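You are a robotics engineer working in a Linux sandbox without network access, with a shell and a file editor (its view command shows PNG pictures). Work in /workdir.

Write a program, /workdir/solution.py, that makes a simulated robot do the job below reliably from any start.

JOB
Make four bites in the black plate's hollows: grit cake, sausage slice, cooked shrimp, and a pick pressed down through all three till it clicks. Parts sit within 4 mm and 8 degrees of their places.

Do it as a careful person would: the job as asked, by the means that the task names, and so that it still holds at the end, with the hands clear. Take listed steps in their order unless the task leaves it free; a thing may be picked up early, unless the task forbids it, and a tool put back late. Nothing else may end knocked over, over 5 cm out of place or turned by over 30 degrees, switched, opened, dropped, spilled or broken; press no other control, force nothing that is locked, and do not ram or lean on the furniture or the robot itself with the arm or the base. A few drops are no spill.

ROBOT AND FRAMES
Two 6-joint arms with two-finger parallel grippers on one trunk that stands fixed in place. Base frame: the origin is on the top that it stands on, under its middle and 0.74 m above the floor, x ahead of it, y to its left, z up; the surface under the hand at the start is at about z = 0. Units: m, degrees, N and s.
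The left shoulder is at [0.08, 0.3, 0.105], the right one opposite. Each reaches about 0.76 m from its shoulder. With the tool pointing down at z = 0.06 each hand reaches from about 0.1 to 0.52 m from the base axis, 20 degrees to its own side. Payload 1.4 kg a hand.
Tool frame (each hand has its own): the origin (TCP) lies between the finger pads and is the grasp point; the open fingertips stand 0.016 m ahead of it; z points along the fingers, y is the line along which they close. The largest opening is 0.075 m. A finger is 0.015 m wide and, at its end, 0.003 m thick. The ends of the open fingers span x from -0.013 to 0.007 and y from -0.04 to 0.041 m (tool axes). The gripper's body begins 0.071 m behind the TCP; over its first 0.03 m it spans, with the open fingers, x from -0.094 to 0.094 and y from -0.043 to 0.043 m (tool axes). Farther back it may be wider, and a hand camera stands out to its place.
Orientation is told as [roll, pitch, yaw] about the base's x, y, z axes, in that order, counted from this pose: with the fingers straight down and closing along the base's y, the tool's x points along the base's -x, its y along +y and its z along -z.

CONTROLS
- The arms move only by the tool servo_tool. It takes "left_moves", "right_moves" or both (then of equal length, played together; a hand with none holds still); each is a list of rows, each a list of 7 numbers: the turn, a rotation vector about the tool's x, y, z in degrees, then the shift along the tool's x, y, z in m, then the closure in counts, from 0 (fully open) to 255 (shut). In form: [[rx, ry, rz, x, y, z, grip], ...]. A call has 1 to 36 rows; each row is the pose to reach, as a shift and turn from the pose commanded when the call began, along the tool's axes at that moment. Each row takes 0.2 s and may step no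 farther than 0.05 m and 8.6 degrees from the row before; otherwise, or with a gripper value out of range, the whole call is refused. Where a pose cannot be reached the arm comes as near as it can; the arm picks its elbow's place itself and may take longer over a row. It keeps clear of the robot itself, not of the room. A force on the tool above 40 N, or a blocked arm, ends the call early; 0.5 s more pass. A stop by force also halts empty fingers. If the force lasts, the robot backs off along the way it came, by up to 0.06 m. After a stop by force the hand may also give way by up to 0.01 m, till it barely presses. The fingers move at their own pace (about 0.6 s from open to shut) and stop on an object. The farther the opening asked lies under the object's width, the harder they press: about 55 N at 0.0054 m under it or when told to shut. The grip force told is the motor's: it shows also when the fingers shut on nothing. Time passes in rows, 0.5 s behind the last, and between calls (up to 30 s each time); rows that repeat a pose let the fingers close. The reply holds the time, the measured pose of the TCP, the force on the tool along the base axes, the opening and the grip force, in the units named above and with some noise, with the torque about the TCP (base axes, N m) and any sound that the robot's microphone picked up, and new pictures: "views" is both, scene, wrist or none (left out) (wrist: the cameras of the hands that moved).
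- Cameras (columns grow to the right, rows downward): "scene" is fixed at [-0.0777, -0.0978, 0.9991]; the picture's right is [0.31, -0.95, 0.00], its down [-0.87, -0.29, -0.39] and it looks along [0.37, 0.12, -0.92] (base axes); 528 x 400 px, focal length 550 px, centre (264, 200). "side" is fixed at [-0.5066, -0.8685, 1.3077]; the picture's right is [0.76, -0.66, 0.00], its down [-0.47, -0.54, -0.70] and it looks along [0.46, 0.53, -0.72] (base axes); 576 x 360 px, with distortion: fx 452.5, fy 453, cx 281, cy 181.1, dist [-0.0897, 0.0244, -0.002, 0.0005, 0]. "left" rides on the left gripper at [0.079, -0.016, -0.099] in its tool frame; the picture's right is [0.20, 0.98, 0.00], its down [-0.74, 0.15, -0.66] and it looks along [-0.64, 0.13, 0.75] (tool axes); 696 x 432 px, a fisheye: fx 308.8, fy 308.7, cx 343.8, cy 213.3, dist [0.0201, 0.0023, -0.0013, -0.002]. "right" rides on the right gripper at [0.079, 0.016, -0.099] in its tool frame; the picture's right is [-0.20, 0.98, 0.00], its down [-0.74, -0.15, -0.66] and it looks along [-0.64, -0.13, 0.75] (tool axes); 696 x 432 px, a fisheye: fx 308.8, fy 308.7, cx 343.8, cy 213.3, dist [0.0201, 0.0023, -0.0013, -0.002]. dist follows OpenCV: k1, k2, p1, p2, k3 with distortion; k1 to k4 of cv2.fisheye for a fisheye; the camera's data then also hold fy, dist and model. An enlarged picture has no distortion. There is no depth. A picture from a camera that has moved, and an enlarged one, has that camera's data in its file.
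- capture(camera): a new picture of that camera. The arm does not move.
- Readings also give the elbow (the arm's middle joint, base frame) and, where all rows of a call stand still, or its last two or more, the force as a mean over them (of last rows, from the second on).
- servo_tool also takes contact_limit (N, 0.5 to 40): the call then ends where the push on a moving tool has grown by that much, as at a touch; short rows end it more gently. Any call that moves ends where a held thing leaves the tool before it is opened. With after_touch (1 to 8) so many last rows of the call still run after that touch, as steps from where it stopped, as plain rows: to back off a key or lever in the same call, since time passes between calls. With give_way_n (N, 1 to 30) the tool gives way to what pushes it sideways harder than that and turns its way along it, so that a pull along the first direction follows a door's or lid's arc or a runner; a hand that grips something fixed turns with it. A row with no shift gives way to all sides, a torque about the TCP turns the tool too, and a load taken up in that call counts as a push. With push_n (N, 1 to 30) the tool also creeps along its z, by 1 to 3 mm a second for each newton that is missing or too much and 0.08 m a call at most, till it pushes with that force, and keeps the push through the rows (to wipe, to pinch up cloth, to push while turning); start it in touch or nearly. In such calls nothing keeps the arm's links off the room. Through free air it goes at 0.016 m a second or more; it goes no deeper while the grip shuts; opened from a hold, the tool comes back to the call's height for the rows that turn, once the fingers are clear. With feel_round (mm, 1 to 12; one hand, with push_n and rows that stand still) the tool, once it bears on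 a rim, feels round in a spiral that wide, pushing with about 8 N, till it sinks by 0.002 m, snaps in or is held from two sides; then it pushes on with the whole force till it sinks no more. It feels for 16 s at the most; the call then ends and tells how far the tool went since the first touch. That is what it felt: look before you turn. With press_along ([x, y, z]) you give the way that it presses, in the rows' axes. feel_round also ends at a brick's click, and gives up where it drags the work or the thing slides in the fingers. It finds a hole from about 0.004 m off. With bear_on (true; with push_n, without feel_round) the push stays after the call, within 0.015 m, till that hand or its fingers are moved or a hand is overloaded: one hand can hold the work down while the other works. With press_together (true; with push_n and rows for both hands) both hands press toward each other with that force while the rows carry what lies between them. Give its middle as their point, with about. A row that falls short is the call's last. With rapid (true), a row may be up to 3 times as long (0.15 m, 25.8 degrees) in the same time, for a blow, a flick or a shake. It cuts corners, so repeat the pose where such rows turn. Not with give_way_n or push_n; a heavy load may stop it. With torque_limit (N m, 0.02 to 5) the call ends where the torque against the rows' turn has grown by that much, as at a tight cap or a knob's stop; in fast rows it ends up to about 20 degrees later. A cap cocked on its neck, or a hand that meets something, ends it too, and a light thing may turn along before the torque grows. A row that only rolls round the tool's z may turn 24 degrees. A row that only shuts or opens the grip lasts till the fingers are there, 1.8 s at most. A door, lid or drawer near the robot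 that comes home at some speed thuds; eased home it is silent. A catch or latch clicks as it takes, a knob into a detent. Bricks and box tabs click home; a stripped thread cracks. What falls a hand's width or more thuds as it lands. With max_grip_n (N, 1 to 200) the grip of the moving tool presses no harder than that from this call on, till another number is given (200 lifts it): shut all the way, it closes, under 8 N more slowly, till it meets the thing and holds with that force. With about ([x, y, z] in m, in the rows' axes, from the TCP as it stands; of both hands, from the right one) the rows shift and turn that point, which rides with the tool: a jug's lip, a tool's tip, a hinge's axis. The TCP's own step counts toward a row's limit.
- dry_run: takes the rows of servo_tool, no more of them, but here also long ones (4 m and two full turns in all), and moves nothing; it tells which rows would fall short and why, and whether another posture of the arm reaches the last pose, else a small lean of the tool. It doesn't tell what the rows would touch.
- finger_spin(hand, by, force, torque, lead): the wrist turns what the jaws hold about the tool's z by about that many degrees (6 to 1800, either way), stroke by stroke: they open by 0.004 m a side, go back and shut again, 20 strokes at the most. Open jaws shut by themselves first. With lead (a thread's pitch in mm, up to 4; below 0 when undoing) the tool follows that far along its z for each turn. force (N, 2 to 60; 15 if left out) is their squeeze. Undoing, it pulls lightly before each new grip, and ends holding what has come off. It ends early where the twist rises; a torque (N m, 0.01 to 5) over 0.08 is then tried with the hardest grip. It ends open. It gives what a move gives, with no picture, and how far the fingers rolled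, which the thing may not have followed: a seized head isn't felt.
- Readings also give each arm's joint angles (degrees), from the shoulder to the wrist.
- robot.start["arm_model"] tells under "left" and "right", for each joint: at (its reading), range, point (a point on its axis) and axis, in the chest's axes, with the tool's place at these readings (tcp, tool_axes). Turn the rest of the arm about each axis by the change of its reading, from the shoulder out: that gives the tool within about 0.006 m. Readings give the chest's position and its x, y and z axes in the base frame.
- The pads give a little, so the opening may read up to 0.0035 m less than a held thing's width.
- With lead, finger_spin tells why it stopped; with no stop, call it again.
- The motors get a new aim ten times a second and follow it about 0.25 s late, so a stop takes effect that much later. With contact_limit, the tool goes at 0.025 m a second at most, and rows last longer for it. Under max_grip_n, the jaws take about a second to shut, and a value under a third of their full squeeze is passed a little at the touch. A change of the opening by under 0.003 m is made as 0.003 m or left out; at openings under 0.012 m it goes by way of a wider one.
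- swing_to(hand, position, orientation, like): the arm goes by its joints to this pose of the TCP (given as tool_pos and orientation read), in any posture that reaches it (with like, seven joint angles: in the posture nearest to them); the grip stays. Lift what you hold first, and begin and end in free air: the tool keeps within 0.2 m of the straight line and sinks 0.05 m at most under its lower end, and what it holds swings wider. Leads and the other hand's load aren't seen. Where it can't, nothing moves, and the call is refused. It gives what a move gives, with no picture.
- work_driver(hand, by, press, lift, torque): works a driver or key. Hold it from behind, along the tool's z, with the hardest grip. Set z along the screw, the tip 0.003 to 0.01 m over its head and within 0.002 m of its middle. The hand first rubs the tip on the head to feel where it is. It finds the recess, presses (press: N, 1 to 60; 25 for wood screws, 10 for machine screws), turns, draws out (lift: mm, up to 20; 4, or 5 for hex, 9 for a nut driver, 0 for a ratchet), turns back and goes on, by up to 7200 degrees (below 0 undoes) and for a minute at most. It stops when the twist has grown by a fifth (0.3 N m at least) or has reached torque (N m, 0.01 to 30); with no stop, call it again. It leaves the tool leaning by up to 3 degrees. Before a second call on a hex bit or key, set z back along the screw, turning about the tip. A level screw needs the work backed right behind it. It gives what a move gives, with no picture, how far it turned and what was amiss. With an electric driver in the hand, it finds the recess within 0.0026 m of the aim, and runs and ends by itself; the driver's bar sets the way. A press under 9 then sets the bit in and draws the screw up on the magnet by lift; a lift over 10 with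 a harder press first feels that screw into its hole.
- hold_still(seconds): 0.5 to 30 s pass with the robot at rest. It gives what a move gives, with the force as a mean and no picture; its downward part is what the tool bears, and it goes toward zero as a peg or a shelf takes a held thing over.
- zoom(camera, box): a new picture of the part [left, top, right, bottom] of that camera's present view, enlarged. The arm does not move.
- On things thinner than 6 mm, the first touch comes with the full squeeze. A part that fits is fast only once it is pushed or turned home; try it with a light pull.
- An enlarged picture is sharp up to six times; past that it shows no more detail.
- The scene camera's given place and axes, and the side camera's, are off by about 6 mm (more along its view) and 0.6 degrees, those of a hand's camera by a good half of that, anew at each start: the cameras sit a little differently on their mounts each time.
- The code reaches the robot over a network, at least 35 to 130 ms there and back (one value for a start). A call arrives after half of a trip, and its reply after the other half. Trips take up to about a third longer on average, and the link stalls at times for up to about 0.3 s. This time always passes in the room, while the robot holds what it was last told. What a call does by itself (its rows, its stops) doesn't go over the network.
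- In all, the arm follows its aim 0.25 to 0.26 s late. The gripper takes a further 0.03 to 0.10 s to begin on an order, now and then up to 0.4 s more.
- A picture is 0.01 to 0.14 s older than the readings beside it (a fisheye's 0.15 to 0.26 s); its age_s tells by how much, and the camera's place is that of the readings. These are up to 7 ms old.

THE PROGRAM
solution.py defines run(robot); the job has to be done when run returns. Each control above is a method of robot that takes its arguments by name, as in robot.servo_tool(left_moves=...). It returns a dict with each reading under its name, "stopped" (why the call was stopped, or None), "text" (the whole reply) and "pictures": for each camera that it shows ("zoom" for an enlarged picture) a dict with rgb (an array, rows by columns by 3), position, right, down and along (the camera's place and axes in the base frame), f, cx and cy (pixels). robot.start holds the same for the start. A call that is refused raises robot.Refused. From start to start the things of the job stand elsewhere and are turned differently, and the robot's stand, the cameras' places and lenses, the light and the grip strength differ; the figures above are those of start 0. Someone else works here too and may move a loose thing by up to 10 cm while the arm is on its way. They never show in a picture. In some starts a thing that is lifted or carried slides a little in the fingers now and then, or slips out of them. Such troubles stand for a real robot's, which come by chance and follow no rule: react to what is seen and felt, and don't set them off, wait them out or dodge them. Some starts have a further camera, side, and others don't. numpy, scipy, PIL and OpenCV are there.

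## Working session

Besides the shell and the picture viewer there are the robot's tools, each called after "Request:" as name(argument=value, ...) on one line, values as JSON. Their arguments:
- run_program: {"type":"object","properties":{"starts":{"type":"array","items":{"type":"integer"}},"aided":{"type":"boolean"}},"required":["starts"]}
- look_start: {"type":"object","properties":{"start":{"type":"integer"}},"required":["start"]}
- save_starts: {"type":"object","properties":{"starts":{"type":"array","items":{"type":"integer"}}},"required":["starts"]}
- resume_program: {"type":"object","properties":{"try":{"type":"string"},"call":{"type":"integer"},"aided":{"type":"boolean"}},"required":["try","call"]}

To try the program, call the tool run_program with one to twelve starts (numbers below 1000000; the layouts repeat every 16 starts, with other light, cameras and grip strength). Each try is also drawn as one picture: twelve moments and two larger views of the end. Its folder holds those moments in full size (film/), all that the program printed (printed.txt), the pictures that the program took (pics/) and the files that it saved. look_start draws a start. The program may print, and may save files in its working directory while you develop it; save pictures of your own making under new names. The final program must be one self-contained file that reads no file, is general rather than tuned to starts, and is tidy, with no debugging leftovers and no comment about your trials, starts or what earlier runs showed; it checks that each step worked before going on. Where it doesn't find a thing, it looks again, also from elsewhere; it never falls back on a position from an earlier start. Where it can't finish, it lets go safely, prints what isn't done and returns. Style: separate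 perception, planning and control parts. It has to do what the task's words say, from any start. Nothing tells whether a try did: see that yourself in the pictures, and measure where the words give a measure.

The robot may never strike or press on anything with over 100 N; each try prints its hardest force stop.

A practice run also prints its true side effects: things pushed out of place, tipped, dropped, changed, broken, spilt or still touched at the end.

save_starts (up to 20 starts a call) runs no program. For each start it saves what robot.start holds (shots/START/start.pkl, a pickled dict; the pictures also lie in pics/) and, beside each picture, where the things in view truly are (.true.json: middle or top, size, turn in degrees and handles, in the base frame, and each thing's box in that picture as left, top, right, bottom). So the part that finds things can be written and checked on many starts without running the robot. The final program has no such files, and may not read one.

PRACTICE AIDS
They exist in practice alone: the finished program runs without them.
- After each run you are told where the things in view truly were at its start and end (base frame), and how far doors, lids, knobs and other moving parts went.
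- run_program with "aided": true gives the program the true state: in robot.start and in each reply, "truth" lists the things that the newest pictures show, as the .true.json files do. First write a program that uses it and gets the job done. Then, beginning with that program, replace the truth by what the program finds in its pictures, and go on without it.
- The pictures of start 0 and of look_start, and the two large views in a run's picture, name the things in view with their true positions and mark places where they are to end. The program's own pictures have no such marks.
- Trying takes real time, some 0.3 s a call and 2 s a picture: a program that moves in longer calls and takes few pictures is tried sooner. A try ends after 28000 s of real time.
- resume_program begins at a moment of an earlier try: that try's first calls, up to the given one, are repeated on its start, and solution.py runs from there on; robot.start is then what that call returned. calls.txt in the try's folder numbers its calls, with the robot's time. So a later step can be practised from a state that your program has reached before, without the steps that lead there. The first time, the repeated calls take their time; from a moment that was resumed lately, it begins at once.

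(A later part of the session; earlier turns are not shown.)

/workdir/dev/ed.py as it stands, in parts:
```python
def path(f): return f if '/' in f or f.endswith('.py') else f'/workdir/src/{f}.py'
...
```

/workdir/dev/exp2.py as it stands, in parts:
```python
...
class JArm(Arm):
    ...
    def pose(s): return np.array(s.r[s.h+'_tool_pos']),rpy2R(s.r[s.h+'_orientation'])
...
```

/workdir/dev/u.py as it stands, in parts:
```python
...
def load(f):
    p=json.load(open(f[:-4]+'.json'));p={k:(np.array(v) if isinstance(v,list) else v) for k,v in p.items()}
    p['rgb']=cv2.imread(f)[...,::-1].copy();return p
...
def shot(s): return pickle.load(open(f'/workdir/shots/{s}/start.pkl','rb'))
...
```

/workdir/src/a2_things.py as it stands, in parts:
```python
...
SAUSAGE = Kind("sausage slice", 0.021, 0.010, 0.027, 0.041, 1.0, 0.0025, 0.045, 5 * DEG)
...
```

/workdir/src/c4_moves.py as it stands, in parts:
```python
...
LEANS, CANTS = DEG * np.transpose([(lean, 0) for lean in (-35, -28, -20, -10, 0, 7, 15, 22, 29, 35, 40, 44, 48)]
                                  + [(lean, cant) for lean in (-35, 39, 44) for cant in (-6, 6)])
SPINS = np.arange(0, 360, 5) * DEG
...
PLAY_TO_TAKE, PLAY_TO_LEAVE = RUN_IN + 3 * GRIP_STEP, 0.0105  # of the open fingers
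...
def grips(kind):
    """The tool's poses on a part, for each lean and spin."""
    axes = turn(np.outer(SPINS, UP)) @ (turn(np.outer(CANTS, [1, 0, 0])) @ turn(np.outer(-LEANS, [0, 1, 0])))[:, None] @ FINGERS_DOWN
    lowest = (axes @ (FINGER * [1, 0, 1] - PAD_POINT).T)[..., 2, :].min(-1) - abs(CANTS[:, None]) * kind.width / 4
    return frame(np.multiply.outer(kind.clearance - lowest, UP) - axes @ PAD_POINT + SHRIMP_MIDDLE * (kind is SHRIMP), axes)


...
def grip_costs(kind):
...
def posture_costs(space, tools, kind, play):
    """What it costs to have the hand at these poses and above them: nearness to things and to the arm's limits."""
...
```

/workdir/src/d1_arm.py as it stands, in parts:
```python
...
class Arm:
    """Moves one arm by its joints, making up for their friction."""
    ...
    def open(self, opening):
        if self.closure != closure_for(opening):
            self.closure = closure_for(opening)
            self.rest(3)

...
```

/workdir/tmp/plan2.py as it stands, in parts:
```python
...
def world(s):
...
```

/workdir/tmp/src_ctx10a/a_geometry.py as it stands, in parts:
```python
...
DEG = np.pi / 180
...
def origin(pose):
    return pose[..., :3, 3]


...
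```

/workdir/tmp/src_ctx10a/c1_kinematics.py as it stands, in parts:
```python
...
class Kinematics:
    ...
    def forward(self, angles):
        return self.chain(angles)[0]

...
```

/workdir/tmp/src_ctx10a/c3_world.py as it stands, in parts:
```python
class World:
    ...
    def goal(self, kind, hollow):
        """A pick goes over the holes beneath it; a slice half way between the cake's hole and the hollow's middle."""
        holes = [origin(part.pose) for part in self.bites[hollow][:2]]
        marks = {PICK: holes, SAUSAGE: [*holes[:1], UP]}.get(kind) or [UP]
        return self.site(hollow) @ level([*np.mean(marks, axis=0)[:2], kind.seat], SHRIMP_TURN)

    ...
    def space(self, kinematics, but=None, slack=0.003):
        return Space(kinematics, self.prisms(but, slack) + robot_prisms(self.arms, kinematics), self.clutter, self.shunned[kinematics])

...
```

```bash
cd /workdir && cat dev/trace.py && cat dev/log.py && cat dev/lib.py | head -60
```

```text
# ---- dev trace
_KN={'grit cake':CAKE,'sausage slice':SAUSAGE,'cooked shrimp':SHRIMP,'bamboo pick':PICK}
_U=np.array([1e3,1e3,1e3,1/DEG,1/DEG,1/DEG]);_G={}
def _f(x,n=1): return '['+' '.join('%.*f'%(n,v) for v in np.ravel(x))+']'
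def P(*a):
    open('trace.txt','a').write('%d %.0f '%(_G['r'].n,_G['r'].clock)+' '.join(map(str,a))+'\n')
def _keep(tag,view,**k):
    LOG.append(dict(tag=tag,n=_G['r'].n,pose=view.pose,hidden=np.packbits(view.hidden),truth=_G['r'].truth,**k))
def _wrapf(name,after):
    f=globals()[name]
    def g(*a,**k):
        r=f(*a,**k);after(r,*a,**k);return r
    globals()[name]=g
def _wrapm(cls,name,after=None,before=None):
    f=getattr(cls,name)
    def g(*a,**k):
        if before: before(*a,**k)
        r=f(*a,**k)
        if after: after(r,*a,**k)
        return r
    setattr(cls,name,g)
def _true(kind,pose):
    """truth of the nearest such part relative to the true plate, in my plate frame; and mine"""
    T=_G['r'].truth;W=_G['job'].world
    if not T or W.plate is None: return ''
    for t in T:
        if 'plate' in t['name']: _G['plate']=level([*t['centre'][:2],0],(t['yaw']%180-180)*DEG)
    C=[t for t in T if _KN.get(t['name']) is kind]
    if not C or 'plate' not in _G: return ''
    mine=inverse(W.plate)@pose;loc=[apply(inverse(_G['plate']),[*t['centre'][:2],t['foot_top_z'][0]]) for t in C];i=np.argmin([np.linalg.norm(l-origin(mine)) for l in loc])
    return 'vs true %s tilt %s'%(_f((origin(mine)-loc[i])*1e3),C[i].get('tilt'))+(' yaw %.0f'%(wrap(heading(mine)-C[i]['yaw']*DEG+heading(_G['plate']))/DEG) if kind is SHRIMP else '')
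def _mp(r,view,part,reach,*a,**k):
    if reach==0.008 and r.score<0.6: return
    P('  measure',part.kind.name[:4],_f(origin(r.pose),3),'d',_f((difference(r.pose,part.pose)*_U)[[0,1,2,5]]),'sup %.2f'%r.score,'cand %.2f'%part.score,_true(r.kind,r.pose));_keep('part',view,kind=part.kind.name,prior=part.pose,reach=reach,result=r.pose,score=r.score)
def _mh(r,view,part,tool,opening):
    P('  held',part.kind.name[:4],'d(tool)',_f(difference(inverse(tool)@r.pose,inverse(tool)@part.pose)*_U),'sup %.2f'%r.score,'tilt %.1f'%(tilt(r.pose)/DEG),'grip %.1f'%max(a.squeeze for a in _G['job'].arms),_true(r.kind,r.pose));_keep('held',view,kind=part.kind.name,prior=part.pose,tool=tool,opening=opening,result=r.pose,score=r.score)
def _ml(r,view,plate):
    P('  plate d',_f(difference(r.pose,plate)*_U),'sup %.2f'%r.support);_keep('plate',view,prior=plate,result=r.pose)
_wrapf('measure_part',_mp);_wrapf('measure_held',_mh);_wrapf('measure_plate',_ml)
_wrapf('calibrate',lambda r,s,K,m,p,l:P('calib',_f(r[2]),'plate d',_f(difference(r[1],p)*_U),'off',_f(K.offsets/DEG)))
_wrapm(Arm,'settle',lambda r,a,*b,**k:P('  settle',_f(r*_U),'calls',_G['r'].n-_G['n0']),lambda *a,**k:_G.update(n0=_G['r'].n))
def _fo(r,a,*b,**k):
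    if _G.get('settling'): _G['hist'].append((_f((a.aim-a.angles)/DEG,2),_f((b[0][-1]-a.angles)/DEG,2),_f(a.way,0),_f(_G['r'].last[a.name+'_ft_force'])))
_wrapm(Arm,'follow',_fo)
def _se(r,a,*b,**k):
    _G['settling']=False
    if len(_G['hist'])>6:
        P('     angles',_f(a.angles/DEG,0))
        for h in _G['hist']: P('     aim-read %s goal-read %s way %s F %s'%h)
_wrapm(Arm,'settle',_se,lambda *a,**k:_G.update(settling=True,hist=[]))
_wrapm(Arm,'first_barred',lambda r,a,q:r is None or P('  BARRED',a.name,r,'of',len(q),_f(q[r]/DEG,0),'%.3f'%a.opening))
_wrapm(Arm,'snapshot',lambda r,a:a.calibrated or LOG.append(dict(tag='cal',n=_G['r'].n,arm=a.name,angles=r.angles,opening=r.opening,mount=a.mount,plate=_G['job'].world.plate)))
_wrapm(Arm,'shut',lambda r,a,f:P('  shut %.4f %.1f N'%(a.opening,a.squeeze)))
_wrapm(Arm,'press',lambda r,a,t,f:P('  press',r,_f(difference(a.tool,t)*_U),'calls',_G['r'].n-_G['n0']),lambda a,t,f:(_G.update(n0=_G['r'].n),P('  before press',_f(difference(a.tool,t)*_U))))
_wrapm(Job,'choose',lambda m,*a:P('MOVE',m.part.kind.name,m.arm.name,_f(origin(m.part.pose),3),'->',m.hollow if m.spot is None else _f(origin(m.spot),3),'cost %.1f lean %.0f'%(m.cost,np.arccos(-m.grip[2,2])/DEG)))
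def _sv(r,j):
    W=j.world;P('survey plate',_f(origin(W.plate),3),'%.1f'%(heading(W.plate)/DEG),'card',_f(origin(W.card),3),[sum(p.kind is k for p in W.loose) for k in KINDS],'spots',len(W.spots))
    cv2.imwrite('clutter%d.png'%_G['r'].n,np.uint8(np.clip(128+W.clutter*2000,0,255)).T[::-1,::-1])
_wrapm(Job,'survey',_sv)
def _acc(r,w,part,h):
    p=inverse(w.site(h))@part.pose
    P('PLACED' if r else 'LEFT LOOSE',part.kind.name,h,_f(origin(p)*1e3),'%.1f'%((heading(p)-SHRIMP_TURN)/DEG) if part.kind is SHRIMP else '')
_wrapm(World,'accept',_acc)
def _gc(j):
    if j.move: P('  get clear holding',j.move.part.kind.name,'opening %.4f'%j.move.arm.opening,'tool',_f(origin(j.move.arm.tool),3))
_wrapm(Job,'get_clear',None,_gc)
def _tr(r,j):
    for t in _G['r'].truth or []:
        if t['name'] in _KN and (t.get('tilt') or 0)>3: P('  TILTED',t['name'],_f(t['centre'],3),'foot/top',_f(t['foot_top_z'],3),'tilt',t.get('tilt'))
    P('  bites',[len(b) for b in j.world.bites],'strays',[(p.kind.name,_f(origin(p.pose),3)) for p in j.world.strays()])
_wrapm(Job,'survey',_tr)
_wrapm(Job,'__init__',lambda r,j,robot:(_G.update(job=j),LOG.append(dict(tag='start',n=0,start={k:v for k,v in robot.start.items() if k!='pictures'}))))
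_si=Setback.__init__
def _sb(s,m): _si(s,m);P(type(s).__name__.upper(),m.replace('\n',' ')[:200])
Setback.__init__=_sb
_run=run
def run(robot):
    _G['r']=r=Spy(robot);t0=time.time()
    try: _run(r)
    except Exception: traceback.print_exc();P(traceback.format_exc())
    finally: save();print('calls',r.n,'clock',r.clock,'real %.0f cpu %.0f'%(time.time()-t0,time.process_time()))
MOST_SETBACKS=8


# ---- dev
import pickle, time, os, traceback
np.set_printoptions(suppress=True, linewidth=200, precision=3)
LOG = []
class Spy:
    def __init__(s, robot):
        s.r = robot; s.start = robot.start; s.Refused = robot.Refused; s.clock = 0; s.truth = robot.start.get('truth'); s.n = 0; s.last = robot.start
    def __getattr__(s, name):
        f = getattr(s.r, name)
        def call(**k):
            r = f(**k); s.n += 1; s.clock = r.get('clock', s.clock); s.last = r
            if r.get('truth'): s.truth = r['truth']
            x = [x for x in r['text'].split('\n') if not x.startswith(('left_', 'right_', 'chest', 'clock', 'taken')) and 'joints allow' not in x and 'times;' not in x and 'stops so far' not in x and not x.startswith('stopped in')]
            if (x or r['stopped']) and name != 'dry_run': print('  !!', s.n, s.clock, name, x, r['stopped'])
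            return r
        return call
def save(): pickle.dump(LOG, open('log.pkl', 'wb'))
import sys,os; sys.path.insert(0,'/workdir/dev')
import u,pickle,json,glob,time
from u import wr,tile,shot,truth
for f in ['a_geometry','a2_things','b1_view','b0_shapes']+sorted(os.path.basename(f)[:-3] for p in('b[2-9]*','c*','d*') for f in glob.glob(f'/workdir/src/{p}.py')):
    exec(compile(open(f'/workdir/src/{f}.py').read(),f,'exec'))
def kind_of(t): return {'grit cake':CAKE,'sausage slice':SAUSAGE,'cooked shrimp':SHRIMP,'bamboo pick':PICK}.get(t['name'])
def plate_of(T):
    pl=[t for t in T if 'plate' in t['name']][0];return level([*pl['centre'][:2],0],(pl['yaw']%180-180)*DEG)
```

```bash
cd /workdir && cat tmp/near3.py; cat tmp/exp_near.py; cat tmp/plan8.py
```

```text
import sys; sys.path.insert(0,"/workdir/dev")
from lib import *
class R: start=shot(11)
K=Arm(R,'right').kinematics
L=[l for l in pickle.load(open(f'runs/041_start11/log.pkl','rb')) if l['tag']=='near'][0]['out']
Q=np.array([o[5] for o in L]);bad=np.array([o[7] is not None for o in L]);row=np.array([o[7][0] if o[7] else 9 for o in L]);sh=np.array([o[7][2] if o[7] else 0 for o in L])
K.set_errors(np.zeros(6),np.zeros(6));K.true=lambda q:q
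ce,ra,wa,(s_,e_)=Space(K,[]).balls(Q,0.057,())
tool=K.forward(Q)
# positions of the two fingertips relative to the base
for i in np.argsort(Q[:,0]):
    if row[i]>=8 and Q[i,0]<-50*DEG and abs(Q[i,5])<40*DEG:
        f=(ce[i,[0,13]]-K.base)*1e3;w=(ce[i,32]-K.base)*1e3
        print((Q[i]/DEG).round(),'tips',f[0].round(),f[1].round(),'cam',((ce[i,31]-K.base)*1e3).round(),'BAD %.0f'%(sh[i]*1e3) if bad[i] else '')


def run(robot):
    _G['r']=r=Spy(robot);job=Job(r);job.take_stock();W=job.world
    out=[]
    for part in W.loose:
        arm=min(job.arms,key=lambda a:np.linalg.norm(origin(part.pose)-apply(a.kinematics.stand,a.kinematics.base)));K=arm.kinematics
        d=origin(inverse(K.stand)@part.pose)-K.base;rad=np.hypot(*d[:2])
        if rad>0.125: continue
        print(part.kind.name,origin(part.pose),arm.name,'r %.3f'%rad,'limits',K.low/DEG,K.high/DEG)
        arm.open(part.kind.width+PLAY_TO_TAKE)
        safe=np.array([np.arctan2(d[1],d[0]),-5*DEG,100*DEG,75*DEG,0,0]);safe[0]=np.clip(safe[0],K.low[0]+.1,K.high[0]-.1)
        job.go(arm,safe)
        sp=W.space(K,part);T=part.pose@grips(part.kind)
        for i,lean in enumerate(LEANS):
            for j,spin in enumerate(SPINS):
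                for h in (0,0.02,part.kind.lift):
                    q=K.solve(shifted(T[i,j],h*UP))
                    if K.margin(q)<1*DEG or j%2: continue
                    room=sp.rate(q[None],arm.opening)[0][0]
                    t=r.dry_run(**arm.rows(np.linspace(arm.aim,q,9)[1:]))['text']
                    m=re.search(r'\(row (\d+): ([^;]*); short by ([\d.]+)',t)
                    out.append((arm.name,part.kind.name,lean,spin,h,q,room,m and (int(m[1]),m[2],float(m[3])),K.stand,K.offsets))
    LOG.append(dict(tag='near',n=0,out=out));save()
import sys; sys.path.insert(0,"/workdir/tmp")
from plan2 import *
import lib
def setup(s,xy,kind):
    arms,W=world(s)
    P=[p for p in W.loose if p.kind is PICK]
    if len(P)==3:
        d=origin(P[2].pose)-origin(P[1].pose);W.loose.append(Part(PICK,shifted(P[2].pose,d)));W.stands.append(post(level((origin(P[2].pose)+d)*[1,1,0]),*STANDS[PICK]))
    p=min([p for p in W.loose if p.kind is kind],key=lambda p:np.linalg.norm(origin(p.pose)[:2]-xy));p.pose=level([*xy,0]);return arms,W,p
if __name__=='__main__':
  arms,W,p=setup(4,[0.615,-0.477],SAUSAGE);K=arms[0].kinematics;sp=W.space(K,p)
  S=np.arange(-10,75,5)
  for play in (0.018,0.012):
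    print('play',play,'       ',' '.join('%7d'%s for s in S))
    for cant in(0,-4,-7):
      for lean in(30,34,38,42,46):
        lib.LEANS,lib.CANTS,lib.SPINS=np.array([lean*DEG]),np.array([cant*DEG]),S*DEG;grips.cache_clear();tl=p.pose@grips(SAUSAGE)[0]
        Q,Q2=K.solve(tl),K.solve(hover(tl,SAUSAGE));r,r2=sp.rate(Q,0.039+play)[0],sp.rate(Q2,0.039+play)[0]
        print('cant %2d lean %2d'%(cant,lean),' '.join('%3.0f/%-3s'%(a*10,'%.0f'%(b*10) if q[2]>13.3*DEG else 'x') if a>-1 else '   -   ' for a,b,q in zip(r,r2,Q2)))
```

```bash
cd /workdir && cat tmp/plan2.py | head -50; cat tmp/plan7.py; cat > tmp/near4.py <<'E'
import sys; sys.path.insert(0,"/workdir/dev")
from lib import *
for s in (11,15):
    L=[l for l in pickle.load(open(f'runs/041_start{s}/log.pkl','rb')) if l['tag']=='near'][0]['out']
    keys=sorted({(o[0],o[1]) for o in L})
    print(s,keys,len(L))
    for key in keys:
        M=[o for o in L if (o[0],o[1])==key]
        leans=sorted({round(o[2]/DEG) for o in M});spins=sorted({round(o[3]/DEG) for o in M})
        print('      ',' '.join('%4d'%x for x in spins))
        for l in leans:
            row=[]
            for sp in spins:
                c=[o for o in M if round(o[2]/DEG)==l and round(o[3]/DEG)==sp][:3]
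                row.append('%4s'%''.join(('B' if o[7] else ('o' if o[6]>0.2 else 'r')) for o in c))
            print('%5d '%l,' '.join(row))
E
python tmp/near4.py
```

```text
import sys; sys.path.insert(0,"/workdir/dev")
from lib import *
def world(s):
    class R: start=shot(s)
    arms=[Arm(R,h) for h in('right','left')];W=World([a.kinematics for a in arms]);T=truth(s)+truth(s+16)+truth(s+32)
    for a in arms: a.kinematics.set_errors(USUAL_ERRORS[:6],USUAL_ERRORS[6:12])
    pl=[t for t in T if 'plate' in t['name']][0];W.plate=plate_of(T)
    pics=[shot(k)['pictures']['scene'] for k in(s,s+16,s+32)]+[pickle.load(open(f,'rb'))[1]['pic'] for f in glob.glob(f'runs/01[78]_start{s}/log.pkl')]
    cs=[]
    for p in pics:
        v=View(p);P=refine(v,PLATE_OUTLINE,find_plate(TopView(v,0.012))[0],spread(.01,.01,.01,3),(5,4,3,2)).pose;v.pose=W.plate@inverse(P)@v.pose
        cs.append(refine(v,CARD_SHAPE,find_card(TopView(v,0.0))[0],spread(.02,.0001,.01,3),(10,8,6,4,3)))
    W.card=max(cs,key=lambda c:c.support*(origin(c.pose)[0]>0.35)).pose;print([(origin(c.pose)[:2].round(3).tolist(),round(c.support,2)) for c in cs if c.support>0.6])
    for t in T:
        k=kind_of(t);p=level([*t['centre'][:2],t['foot_top_z'][0]],t['yaw']*DEG)
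        if k and all(apart(p,q.pose)>0.02 for q in W.loose): W.loose.append(Part(k,p))
    W.stands=[post(level(origin(p.pose)*[1,1,0]),*STANDS[p.kind]) for p in W.loose if p.kind in STANDS]
    return arms,W
if __name__=='__main__':
  for s in range(16):
    arms,W=world(s);pickle.dump((W.plate,W.card),open(f'tmp/card{s}.pkl','wb'));print(s,'card',origin(W.card)[:2].round(2),round(heading(W.card)/DEG),[sum(p.kind is k for p in W.loose) for k in KINDS])
    for p in W.loose:
        c=[(posture_costs(W.space(a.kinematics,p),p.pose@grips(p.kind),p.kind,PLAY_TO_TAKE)+grip_costs(p.kind)) for a in arms];i=np.argmin([x.min() for x in c]);
        if c[i].min()>1.5:
            a=min(arms,key=lambda a:np.linalg.norm(origin(p.pose)-a.kinematics.base)) if np.isinf(c[i].min()) else arms[i];K=a.kinematics;sp=W.space(K,p);tl=(p.pose@grips(p.kind)).reshape(-1,4,4)
            Q=K.solve(tl);Q2=K.solve(hover(tl,p.kind));room=np.minimum(sp.rate(Q,p.kind.width+PLAY_TO_TAKE)[0],sp.rate(Q2,p.kind.width+PLAY_TO_TAKE)[0]);ease=np.minimum(K.margin(Q),K.margin(Q2))
            j=c[i].argmin() if np.isfinite(c[i].min()) else np.argmax(room+10*(ease>3*DEG))
            ce,ra,wa,_=sp.balls(Q[j][None],p.kind.width+PLAY_TO_TAKE,());d=(prism_distance(sp.prisms,ce)-ra)[0];b=np.argmin(d/wa)
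            print('  ',p.kind.name[:4],origin(p.pose)[:2],a.name,'r %.3f'%np.linalg.norm(origin(p.pose)-K.base),'cost %.1f'%c[i].min(),'lean',round(LEANS[j//36]/DEG),'room %.2f'%room[j],'ease %.0f'%(ease[j]/DEG),(Q[j]/DEG).round(),'ball',b,ce[0,b].round(3),'%.4f'%d[b])
import sys; sys.path.insert(0,"/workdir/tmp")
from plan2 import *
for s in map(int,sys.argv[1:]):
    arms,W=world(s)
    P=[p for p in W.loose if p.kind is PICK]
    if len(P)==3:
        d=origin(P[2].pose)-origin(P[1].pose);W.loose.append(Part(PICK,shifted(P[2].pose,d)));W.stands.append(post(level((origin(P[2].pose)+d)*[1,1,0]),*STANDS[PICK]))
    for p in W.loose:
        t0=time.time()
        c=[(posture_costs(W.space(a.kinematics,p),p.pose@grips(p.kind),p.kind,PLAY_TO_TAKE)+grip_costs(p.kind)) for a in arms];i=np.argmin([x.min() for x in c]);K=arms[i].kinematics
        if c[i].min()>1.2:
            print(s,p.kind.name[:4],origin(p.pose)[:2],arms[i].name,'n',np.isfinite(c[i]).sum(),'t %.2f'%(time.time()-t0))
            for j in np.argsort(c[i].ravel())[:int(min(np.isfinite(c[i]).sum(),30 if s==11 else 4))]:
                a,b=np.unravel_index(j,c[i].shape);tl=p.pose@grips(p.kind)[a,b];Q=K.solve(np.array([tl,hover(tl,p.kind)]))
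                print('    %.1f'%c[i][a,b],round(LEANS[a]/DEG),round(CANTS[a]/DEG),round(SPINS[b]/DEG),(Q/DEG).round().tolist(),W.space(K,p).rate(Q,p.kind.width+PLAY_TO_TAKE)[0].round(2))
11 [('right', 'sausage slice')] 433
          0   20   40   60   80  100  120  140  160  180  200  220  240  260  280  300  320  340
  -35   rrr  rrr  rrr  BBB  BBB  BBB    B    B       BBB  BBB  BBB  BBB  BBo  ooo  rrr  rrr  rrr
  -28   rrr  rrr  rrr  BBB  BBB  BBB    B        BB  BBB  BBB  BBB  BBB  BBo  oBo  rrr  rrr  rrr
  -20   Brr  rrr  rBr  BBB  BBB  BBB   BB       BBB  BBB  BBB  BBB  BBB  BBo  BBB  rrr  BBr  BBr
  -10   BBr  rBr  BBB  BBB  BBB  BBB             BB  BBB  BBB  BBB  BBB  BBo  BBB  BBr  BBB  BBB
    0   BBr  BBB  BBB  BBB  BBB                      BBB  BBB  BBB  BBB  BBB  BBB  BBB  BBB  BBB
    7   BBB  BBB  BBB  BBB                                BBB  BBB  BBB  BBB  BBB  BBB  BBB  BBB
   15   BBB  BBB  BBB  BBB                                BBB  BBB  BBB  BBB  BBB  BBB  BBB  BBB
   22   BBB  BBB  BBB                                          BBB  BBB  BBB  BBB  BBB  BBB  BBB
   29   BBB  BBB  BBB                                               BBB  BBB  BBB  BBB  BBB  BBB
   35   BBB  BBB                                                    BBB  BBB  BBB  BBB  BBB  BBB
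   40   BBB   BB                                                         BBB  BBB  BBB  BBB  BBB
   44   BBB                                                              BBB  BBB  BBB   BB  BBB
   48                                                                          BB  BBB   BB   BB
15 [('left', 'sausage slice')] 211
          0   20   40   60   80  100  120  140  160  180  200  220  240  260  280  300  320  340
  -35    BB  BBB  BBB  BBB  BBB  BBB  BBB                      BBB  BBB  BBB  BBB  BBB   BB   BB
  -28     B   BB  BBB  BBB  BBB  BBB  BBB                      BBB  BBB  BBB  BBB  BBB   BB     
  -20         BB  BBB  BBB  BBB  BBB  BBB                      BBB  BBB  BBB  BBB  BBB    B     
  -10     B   BB  BBB  BBB  BBB  BBB  BBB                      BBB  BBB  BBB  BBB  BBB   BB     
    0         BB  BBB  BBB  BBB  BBB                                BBB  BBB  BBB  BBB          
   22                                                           BB  BBB                         
   29                            BBB  BBB  BBB       BBB  BBB  BBB   BB                         
   35                             BB   BB  BBB       BBB   BB   BB                              
   40                                   B    B    B         B                                   
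```

```bash
cd /workdir && python tmp/plan7.py 11 15 2>&1 | cut -c1-200
```

```text
[([0.544, -0.097], np.float64(0.94)), ([0.538, -0.098], np.float64(0.96)), ([0.544, -0.099], np.float64(0.91))]
[([0.442, 0.098], np.float64(0.82)), ([0.438, 0.097], np.float64(0.88))]
15 saus [-0.029  0.32 ] left n 14 t 0.07
    1.9 -28 0 300 [[-161.0, -1.0, 127.0, 78.0, -11.0, 20.0], [-157.0, 1.0, 113.0, 91.0, -9.0, 17.0]] [0.62 1.08]
    2.0 -28 0 305 [[-158.0, -2.0, 128.0, 78.0, -12.0, 22.0], [-153.0, 0.0, 114.0, 91.0, -10.0, 18.0]] [0.6  1.14]
    2.1 -20 0 295 [[-166.0, -9.0, 130.0, 77.0, -8.0, 22.0], [-163.0, -7.0, 117.0, 88.0, -7.0, 18.0]] [0.52 0.91]
    2.3 -20 0 300 [[-163.0, -10.0, 131.0, 76.0, -9.0, 24.0], [-159.0, -8.0, 118.0, 88.0, -8.0, 20.0]] [0.4  1.02]
15 saus [0.563 0.392] left n 91 t 0.06
    1.6 -20 0 285 [[22.0, 53.0, 43.0, 80.0, -20.0, 100.0], [25.0, 52.0, 35.0, 91.0, -20.0, 96.0]] [0.61 1.31]
    1.9 -20 0 290 [[21.0, 50.0, 49.0, 75.0, -19.0, 106.0], [25.0, 47.0, 44.0, 85.0, -20.0, 102.0]] [0.52 1.31]
    1.9 -28 0 285 [[24.0, 53.0, 47.0, 76.0, -28.0, 98.0], [29.0, 52.0, 39.0, 88.0, -28.0, 93.0]] [0.71 1.9 ]
    1.9 -28 0 290 [[24.0, 49.0, 54.0, 70.0, -27.0, 104.0], [28.0, 46.0, 49.0, 81.0, -28.0, 98.0]] [0.71 1.99]
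```

```bash
cd /workdir && cat > tmp/near5.py <<'E'
import sys; sys.path.insert(0,"/workdir/dev")
from lib import *
L=[l for l in pickle.load(open(f'runs/041_start11/log.pkl','rb')) if l['tag']=='near'][0]['out']
for o in L:
    if o[2]<-15*DEG and (o[3]>235*DEG or o[3]<45*DEG): print(round(o[2]/DEG),round(o[3]/DEG),o[4],(o[5]/DEG).round(),'%.2f'%o[6],o[7])
E
python tmp/near5.py
```

```text
-35 0 0 [-21.  14. 119.  83. -11.  19.] -1.11 None
-35 0 0.02 [-21.  11. 117.  88. -11.  19.] -1.02 None
-35 0 0.045 [-21.   8. 114.  94. -11.  19.] -0.70 None
-35 20 0 [-10.  10. 124.  80. -15.  27.] -0.85 None
-35 20 0.02 [-10.   7. 122.  85. -15.  27.] -0.58 None
-35 20 0.045 [-10.   3. 119.  92. -15.  27.] -0.58 None
-35 40 0 [  2.   4. 130.  77. -19.  34.] -0.01 None
-35 40 0.02 [  2.   0. 128.  83. -19.  34.] -0.04 None
-35 40 0.045 [  2.  -3. 125.  90. -19.  34.] -0.14 None
-35 240 0 [-89.   7. 126.  79.  18. -26.] -0.31 (7, "the arm would meet the robot's body", 0.008)
-35 240 0.02 [-89.   3. 124.  84.  18. -26.] 0.62 (7, "the arm would meet the robot's body", 0.005)
-35 240 0.045 [-88.  -0. 121.  91.  18. -26.] 0.53 (8, "the arm would meet the robot's body", 0.009)
-35 260 0 [-77.  12. 120.  82.  14. -18.] -0.17 (8, "the arm would meet the robot's body", 0.009)
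-35 260 0.02 [-77.   9. 118.  87.  14. -18.] 1.15 (8, "the arm would meet the robot's body", 0.008)
-35 260 0.045 [-77.   5. 115.  93.  14. -18.] 1.36 None
-35 280 0 [-66.  15. 116.  84.   9. -11.] 0.35 None
-35 280 0.02 [-66.  12. 114.  89.   9. -11.] 0.77 None
-35 280 0.045 [-66.   9. 111.  95.   9. -11.] 0.81 None
-35 300 0 [-55.  17. 114.  85.   4.  -3.] -0.35 None
-35 300 0.02 [-55.  14. 112.  90.   4.  -3.] 0.05 None
-35 300 0.045 [-55.  11. 109.  96.   4.  -3.] 0.14 None
-35 320 0 [-44.  18. 113.  85.  -1.   4.] -0.92 None
-35 320 0.02 [-44.  15. 112.  90.  -1.   4.] -0.92 None
-35 320 0.045 [-43.  12. 109.  96.  -1.   4.] -0.92 None
-35 340 0 [-32.  17. 115.  85.  -6.  12.] -1.32 None
-35 340 0.02 [-32.  14. 113.  89.  -6.  12.] -1.30 None
-35 340 0.045 [-32.  11. 110.  95.  -6.  11.] -0.62 None
-28 0 0 [-23.   7. 122.  80. -10.  22.] -0.83 None
-28 0 0.02 [-23.   4. 120.  85. -10.  22.] -0.69 None
-28 0 0.045 [-23.   1. 116.  91. -10.  22.] -0.60 None
-28 20 0 [-12.   2. 127.  78. -13.  30.] -0.67 None
-28 20 0.02 [-12.  -1. 124.  83. -13.  30.] -0.67 None
-28 20 0.045 [-12.  -4. 121.  90. -13.  30.] -0.64 None
-28 40 0 [ -1.  -4. 132.  76. -17.  39.] 0.01 None
-28 40 0.02 [ -1.  -8. 130.  82. -17.  39.] -0.30 None
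-28 40 0.045 [ -1. -11. 126.  89. -17.  39.] -0.31 None
-28 240 0 [-86.  -1. 128.  77.  16. -30.] -0.06 (7, "the arm would meet the robot's body", 0.009)
-28 240 0.02 [-86.  -4. 126.  83.  16. -30.] 0.32 (8, "the arm would meet the robot's body", 0.017)
-28 240 0.045 [-86.  -7. 122.  89.  16. -30.] 0.32 (8, "the arm would meet the robot's body", 0.008)
-28 260 0 [-75.   4. 123.  79.  12. -21.] 0.02 (8, "the arm would meet the robot's body", 0.012)
-28 260 0.02 [-75.   1. 121.  84.  12. -21.] 1.27 (8, "the arm would meet the robot's body", 0.009)
-28 260 0.045 [-75.  -2. 118.  91.  12. -21.] 1.25 None
-28 280 0 [-65.   8. 120.  81.   8. -12.] 0.63 None
-28 280 0.02 [-65.   5. 117.  86.   8. -13.] 0.68 (8, "the arm would meet the robot's body", 0.003)
-28 280 0.045 [-64.   2. 114.  92.   8. -13.] 0.78 None
-28 300 0 [-54.  10. 118.  82.   3.  -4.] -0.24 None
-28 300 0.02 [-54.   7. 115.  87.   3.  -4.] 0.08 None
-28 300 0.045 [-54.   4. 112.  93.   3.  -4.] 0.17 None
-28 320 0 [-44.  10. 117.  82.  -1.   5.] -1.02 None
-28 320 0.02 [-44.   8. 115.  87.  -1.   4.] -1.02 None
-28 320 0.045 [-44.   5. 112.  93.  -1.   4.] -0.66 None
-28 340 0 [-33.   9. 119.  81.  -5.  13.] -1.05 None
-28 340 0.02 [-33.   6. 117.  86.  -5.  13.] -0.87 None
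-28 340 0.045 [-33.   4. 113.  93.  -5.  13.] -0.31 None
-20 0 0 [-25.  -2. 126.  77.  -8.  25.] -0.49 (8, "the arm would meet the robot's body", 0.02)
-20 0 0.02 [-25.  -5. 123.  82.  -8.  25.] -0.43 None
-20 0 0.045 [-25.  -8. 119.  89.  -8.  25.] -0.02 None
-20 20 0 [-15.  -7. 130.  76. -11.  35.] -0.77 None
-20 20 0.02 [-15. -10. 127.  81. -11.  35.] -0.77 None
-20 20 0.045 [-15. -12. 123.  88. -11.  35.] -0.10 None
-20 40 0 [ -6. -13. 135.  75. -13.  46.] -0.30 None
-20 40 0.02 [ -6. -16. 131.  81. -13.  46.] -0.57 (8, "the arm would meet the robot's body", 0.007)
-20 40 0.045 [ -6. -19. 127.  88. -13.  46.] -0.48 None
-20 240 0 [-82. -10. 131.  75.  13. -35.] 0.20 (7, "the arm would meet the robot's body", 0.009)
-20 240 0.02 [-82. -13. 128.  81.  13. -35.] -0.01 (8, "the arm would meet the robot's body", 0.015)
-20 240 0.045 [-82. -15. 124.  88.  13. -35.] 0.07 (8, "the arm would meet the robot's body", 0.005)
-20 260 0 [-73.  -5. 127.  76.   9. -25.] 0.27 (8, "the arm would meet the robot's body", 0.016)
-20 260 0.02 [-72.  -7. 124.  82.   9. -25.] 0.90 (8, "the arm would meet the robot's body", 0.01)
-20 260 0.045 [-72. -10. 120.  89.  10. -25.] 0.95 None
-20 280 0 [-63.  -1. 124.  77.   6. -15.] 0.47 (8, "the arm would meet the robot's body", 0.003)
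-20 280 0.02 [-63.  -4. 121.  83.   6. -15.] 0.56 (8, "the arm would meet the robot's body", 0.003)
-20 280 0.045 [-63.  -6. 117.  89.   6. -15.] 0.73 (8, "the arm would meet the robot's body", 0.004)
-20 300 0 [-54.   1. 122.  78.   3.  -5.] -0.28 None
-20 300 0.02 [-53.  -1. 119.  83.   3.  -5.] -0.19 None
-20 300 0.045 [-53.  -4. 116.  90.   3.  -5.] -0.02 None
-20 320 0 [-44.   2. 122.  78.  -1.   5.] -0.93 (7, "the arm would meet the robot's body", 0.005)
-20 320 0.02 [-44.  -1. 119.  83.  -1.   5.] -0.93 (8, "the arm would meet the robot's body", 0.007)
-20 320 0.045 [-44.  -4. 115.  90.  -1.   5.] -0.52 None
-20 340 0 [-34.   0. 123.  78.  -4.  15.] -0.81 (7, "the arm would meet the robot's body", 0.005)
-20 340 0.02 [-34.  -2. 120.  83.  -4.  15.] -0.70 (8, "the arm would meet the robot's body", 0.005)
-20 340 0.045 [-34.  -5. 117.  89.  -4.  15.] -0.51 None
```

```bash
cd /workdir && cat > tmp/near6.py <<'E'
import sys; sys.path.insert(0,"/workdir/dev")
from lib import *
from scipy.optimize import differential_evolution
D=[]
for s,name in ((11,'right'),(15,'left')):
    class R: start=shot(s)
    K=Arm(R,name).kinematics
    L=[l for l in pickle.load(open(f'runs/041_start{s}/log.pkl','rb')) if l['tag']=='near'][0]['out']
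    Q=np.array([o[5] for o in L]);bad=np.array([o[7] is not None for o in L])
    print(s,set(o[7][1] for o in L if o[7]),bad.mean())
    T=K.forward(Q);T[:,:3,3]-=K.base
    D.append((T,bad,Q,np.array([o[7][0] if o[7] else 9 for o in L])))
T=np.vstack([d[0] for d in D]);bad=np.concatenate([d[1] for d in D]);Q=np.vstack([d[2] for d in D]);row=np.concatenate([d[3] for d in D])
def dist(p):
    a=np.array([p[0],0,p[1]]);b=np.array([p[2],0,p[3]]);P=np.einsum('nij,kj->nki',T[:,:3,:3],np.linspace(a,b,5))+T[:,None,:3,3]
    d=np.maximum(abs(P-[p[7],0,0])-[p[4],p[5],p[6]],0);return np.linalg.norm(d,axis=-1).min(1)
def loss(p):
    m=(dist(p)-p[8])*np.where(bad,-1,1);return np.mean(np.where(bad,1,4)*np.log1p(np.exp(-m/0.002)))
for seed in range(3):
    r=differential_evolution(loss,[(-.1,.05),(-.2,.02),(-.1,.05),(-.2,.02),(0,.1),(0,.2),(0,.2),(-.05,.05),(0,.15)],seed=seed,maxiter=300,tol=1e-4)
    m=(dist(r.x)-r.x[8])*np.where(bad,-1,1);print(r.x.round(3),r.fun,(m<0).sum(),m.min())
E
python tmp/near6.py
```

```text
11 {"the arm would meet the robot's body"} 0.8568129330254042
15 {"the arm would meet the robot's body"} 1.0
[-0.077  0.02  -0.007 -0.036  0.082  0.07   0.073 -0.039  0.047] 0.11137212222062179 19 -0.005851999967043046
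[-0.075  0.02  -0.008 -0.036  0.092  0.074  0.075 -0.042  0.041] 0.11096820260740307 18 -0.005628907238964198
[-0.071  0.02  -0.008 -0.034  0.091  0.073  0.075 -0.042  0.04 ] 0.11119406698798609 18 -0.005558455294183889
```

```bash
cd /workdir && cat > tmp/near7.py <<'E'
import sys; sys.path.insert(0,"/workdir/tmp")
from plan8 import *
arms,W=world(11)
p=min([p for p in W.loose if p.kind is SAUSAGE],key=lambda p:np.linalg.norm(origin(p.pose)[:2]-[0.132,-0.38]));print(origin(p.pose))
for q in W.loose: print(q.kind.name,origin(q.pose).round(3))
K=arms[0].kinematics;print(K.low/DEG,K.high/DEG)
c=posture_costs(W.space(K,p),p.pose@grips(SAUSAGE),SAUSAGE,PLAY_TO_TAKE)+grip_costs(SAUSAGE)
print(np.isfinite(c).sum())
J=[j for j in range(72) if np.isfinite(c[:,j]).any()]
print('       ',' '.join('%4d'%round(SPINS[j]/DEG) for j in J))
for i in range(len(LEANS)): print('%3d %3d'%(round(LEANS[i]/DEG),round(CANTS[i]/DEG)),' '.join('%4.1f'%c[i,j] if np.isfinite(c[i,j]) else '   -' for j in J))
for h in range(4):
    l=posture_costs(W.space(K),W.goal(SAUSAGE,h)@grips(SAUSAGE),SAUSAGE,PLAY_TO_LEAVE);print(h,l.min(1).round(1))
K=arms[1].kinematics
c=posture_costs(W.space(K,p),p.pose@grips(SAUSAGE),SAUSAGE,PLAY_TO_TAKE)+grip_costs(SAUSAGE);print(np.isfinite(c).sum())
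E
python tmp/near7.py
```

```text
[([0.544, -0.097], np.float64(0.94)), ([0.538, -0.098], np.float64(0.96)), ([0.544, -0.099], np.float64(0.91))]
[ 0.132 -0.38   0.   ]
grit cake [0.072 0.121 0.   ]
sausage slice [0.257 0.2   0.   ]
shrimp [0.474 0.054 0.004]
grit cake [0.465 0.225 0.   ]
sausage slice [0.363 0.315 0.   ]
shrimp [ 0.462 -0.023  0.004]
grit cake [ 0.188 -0.139  0.   ]
sausage slice [ 0.132 -0.38   0.   ]
shrimp [ 0.449 -0.099  0.004]
grit cake [0.169 0.206 0.   ]
sausage slice [ 0.43  -0.505  0.   ]
shrimp [ 0.435 -0.176  0.004]
pick [ 0.243 -0.406  0.005]
pick [ 0.289 -0.404  0.005]
pick [ 0.335 -0.403  0.005]
[-147.999  -88.01   -11.75   -74.23   -87.998 -118.004] [173.001 117.99  161.25  101.77   88.002 117.996]
23
         215  220  225  230  235  240  245  250  255  260
-35   0    -    -    -    -    -    -    -  3.9    -    -
-28   0    -    -    -    -    -    -  3.6  2.2  2.7  3.5
-20   0  3.1  3.1  3.1  3.1  2.9  2.6  2.0  2.1  3.2    -
-10   0    -    -  2.0  1.1  1.0  0.9  1.3  2.8    -    -
  0   0    -    -    -    -  2.5  1.3  2.2    -    -    -
  7   0    -    -    -    -    -    -    -    -    -    -
 15   0    -    -    -    -    -    -    -    -    -    -
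 22   0    -    -    -    -    -    -    -    -    -    -
 29   0    -    -    -    -    -    -    -    -    -    -
 35   0    -    -    -    -    -    -    -    -    -    -
 40   0    -    -    -    -    -    -    -    -    -    -
 44   0    -    -    -    -    -    -    -    -    -    -
 48   0    -    -    -    -    -    -    -    -    -    -
-35  -6    -    -    -    -    -    -    -    -    -    -
-35   6    -    -    -    -    -    -    -    -    -    -
 39  -6    -    -    -    -    -    -    -    -    -    -
 39   6    -    -    -    -    -    -    -    -    -    -
 44  -6    -    -    -    -    -    -    -    -    -    -
 44   6    -    -    -    -    -    -    -    -    -    -
0 [0.4 0.3 0.2 0.1 0.1 0.  0.  0.  0.  0.  0.  0.  0.1 0.4 0.4 0.  0.  0.1 0. ]
1 [0.4 0.3 0.2 0.1 0.  0.  0.  0.  0.  0.  0.  0.  0.1 0.4 0.4 0.  0.  0.  0. ]
2 [0.4 0.2 0.1 0.1 0.  0.  0.  0.  0.  0.  0.  0.  0.1 0.4 0.5 0.  0.  0.1 0. ]
3 [0.5 0.2 0.1 0.  0.  0.  0.  0.  0.  0.  0.1 0.2 0.3 0.5 0.6 0.1 0.  0.3 0.1]
0
```

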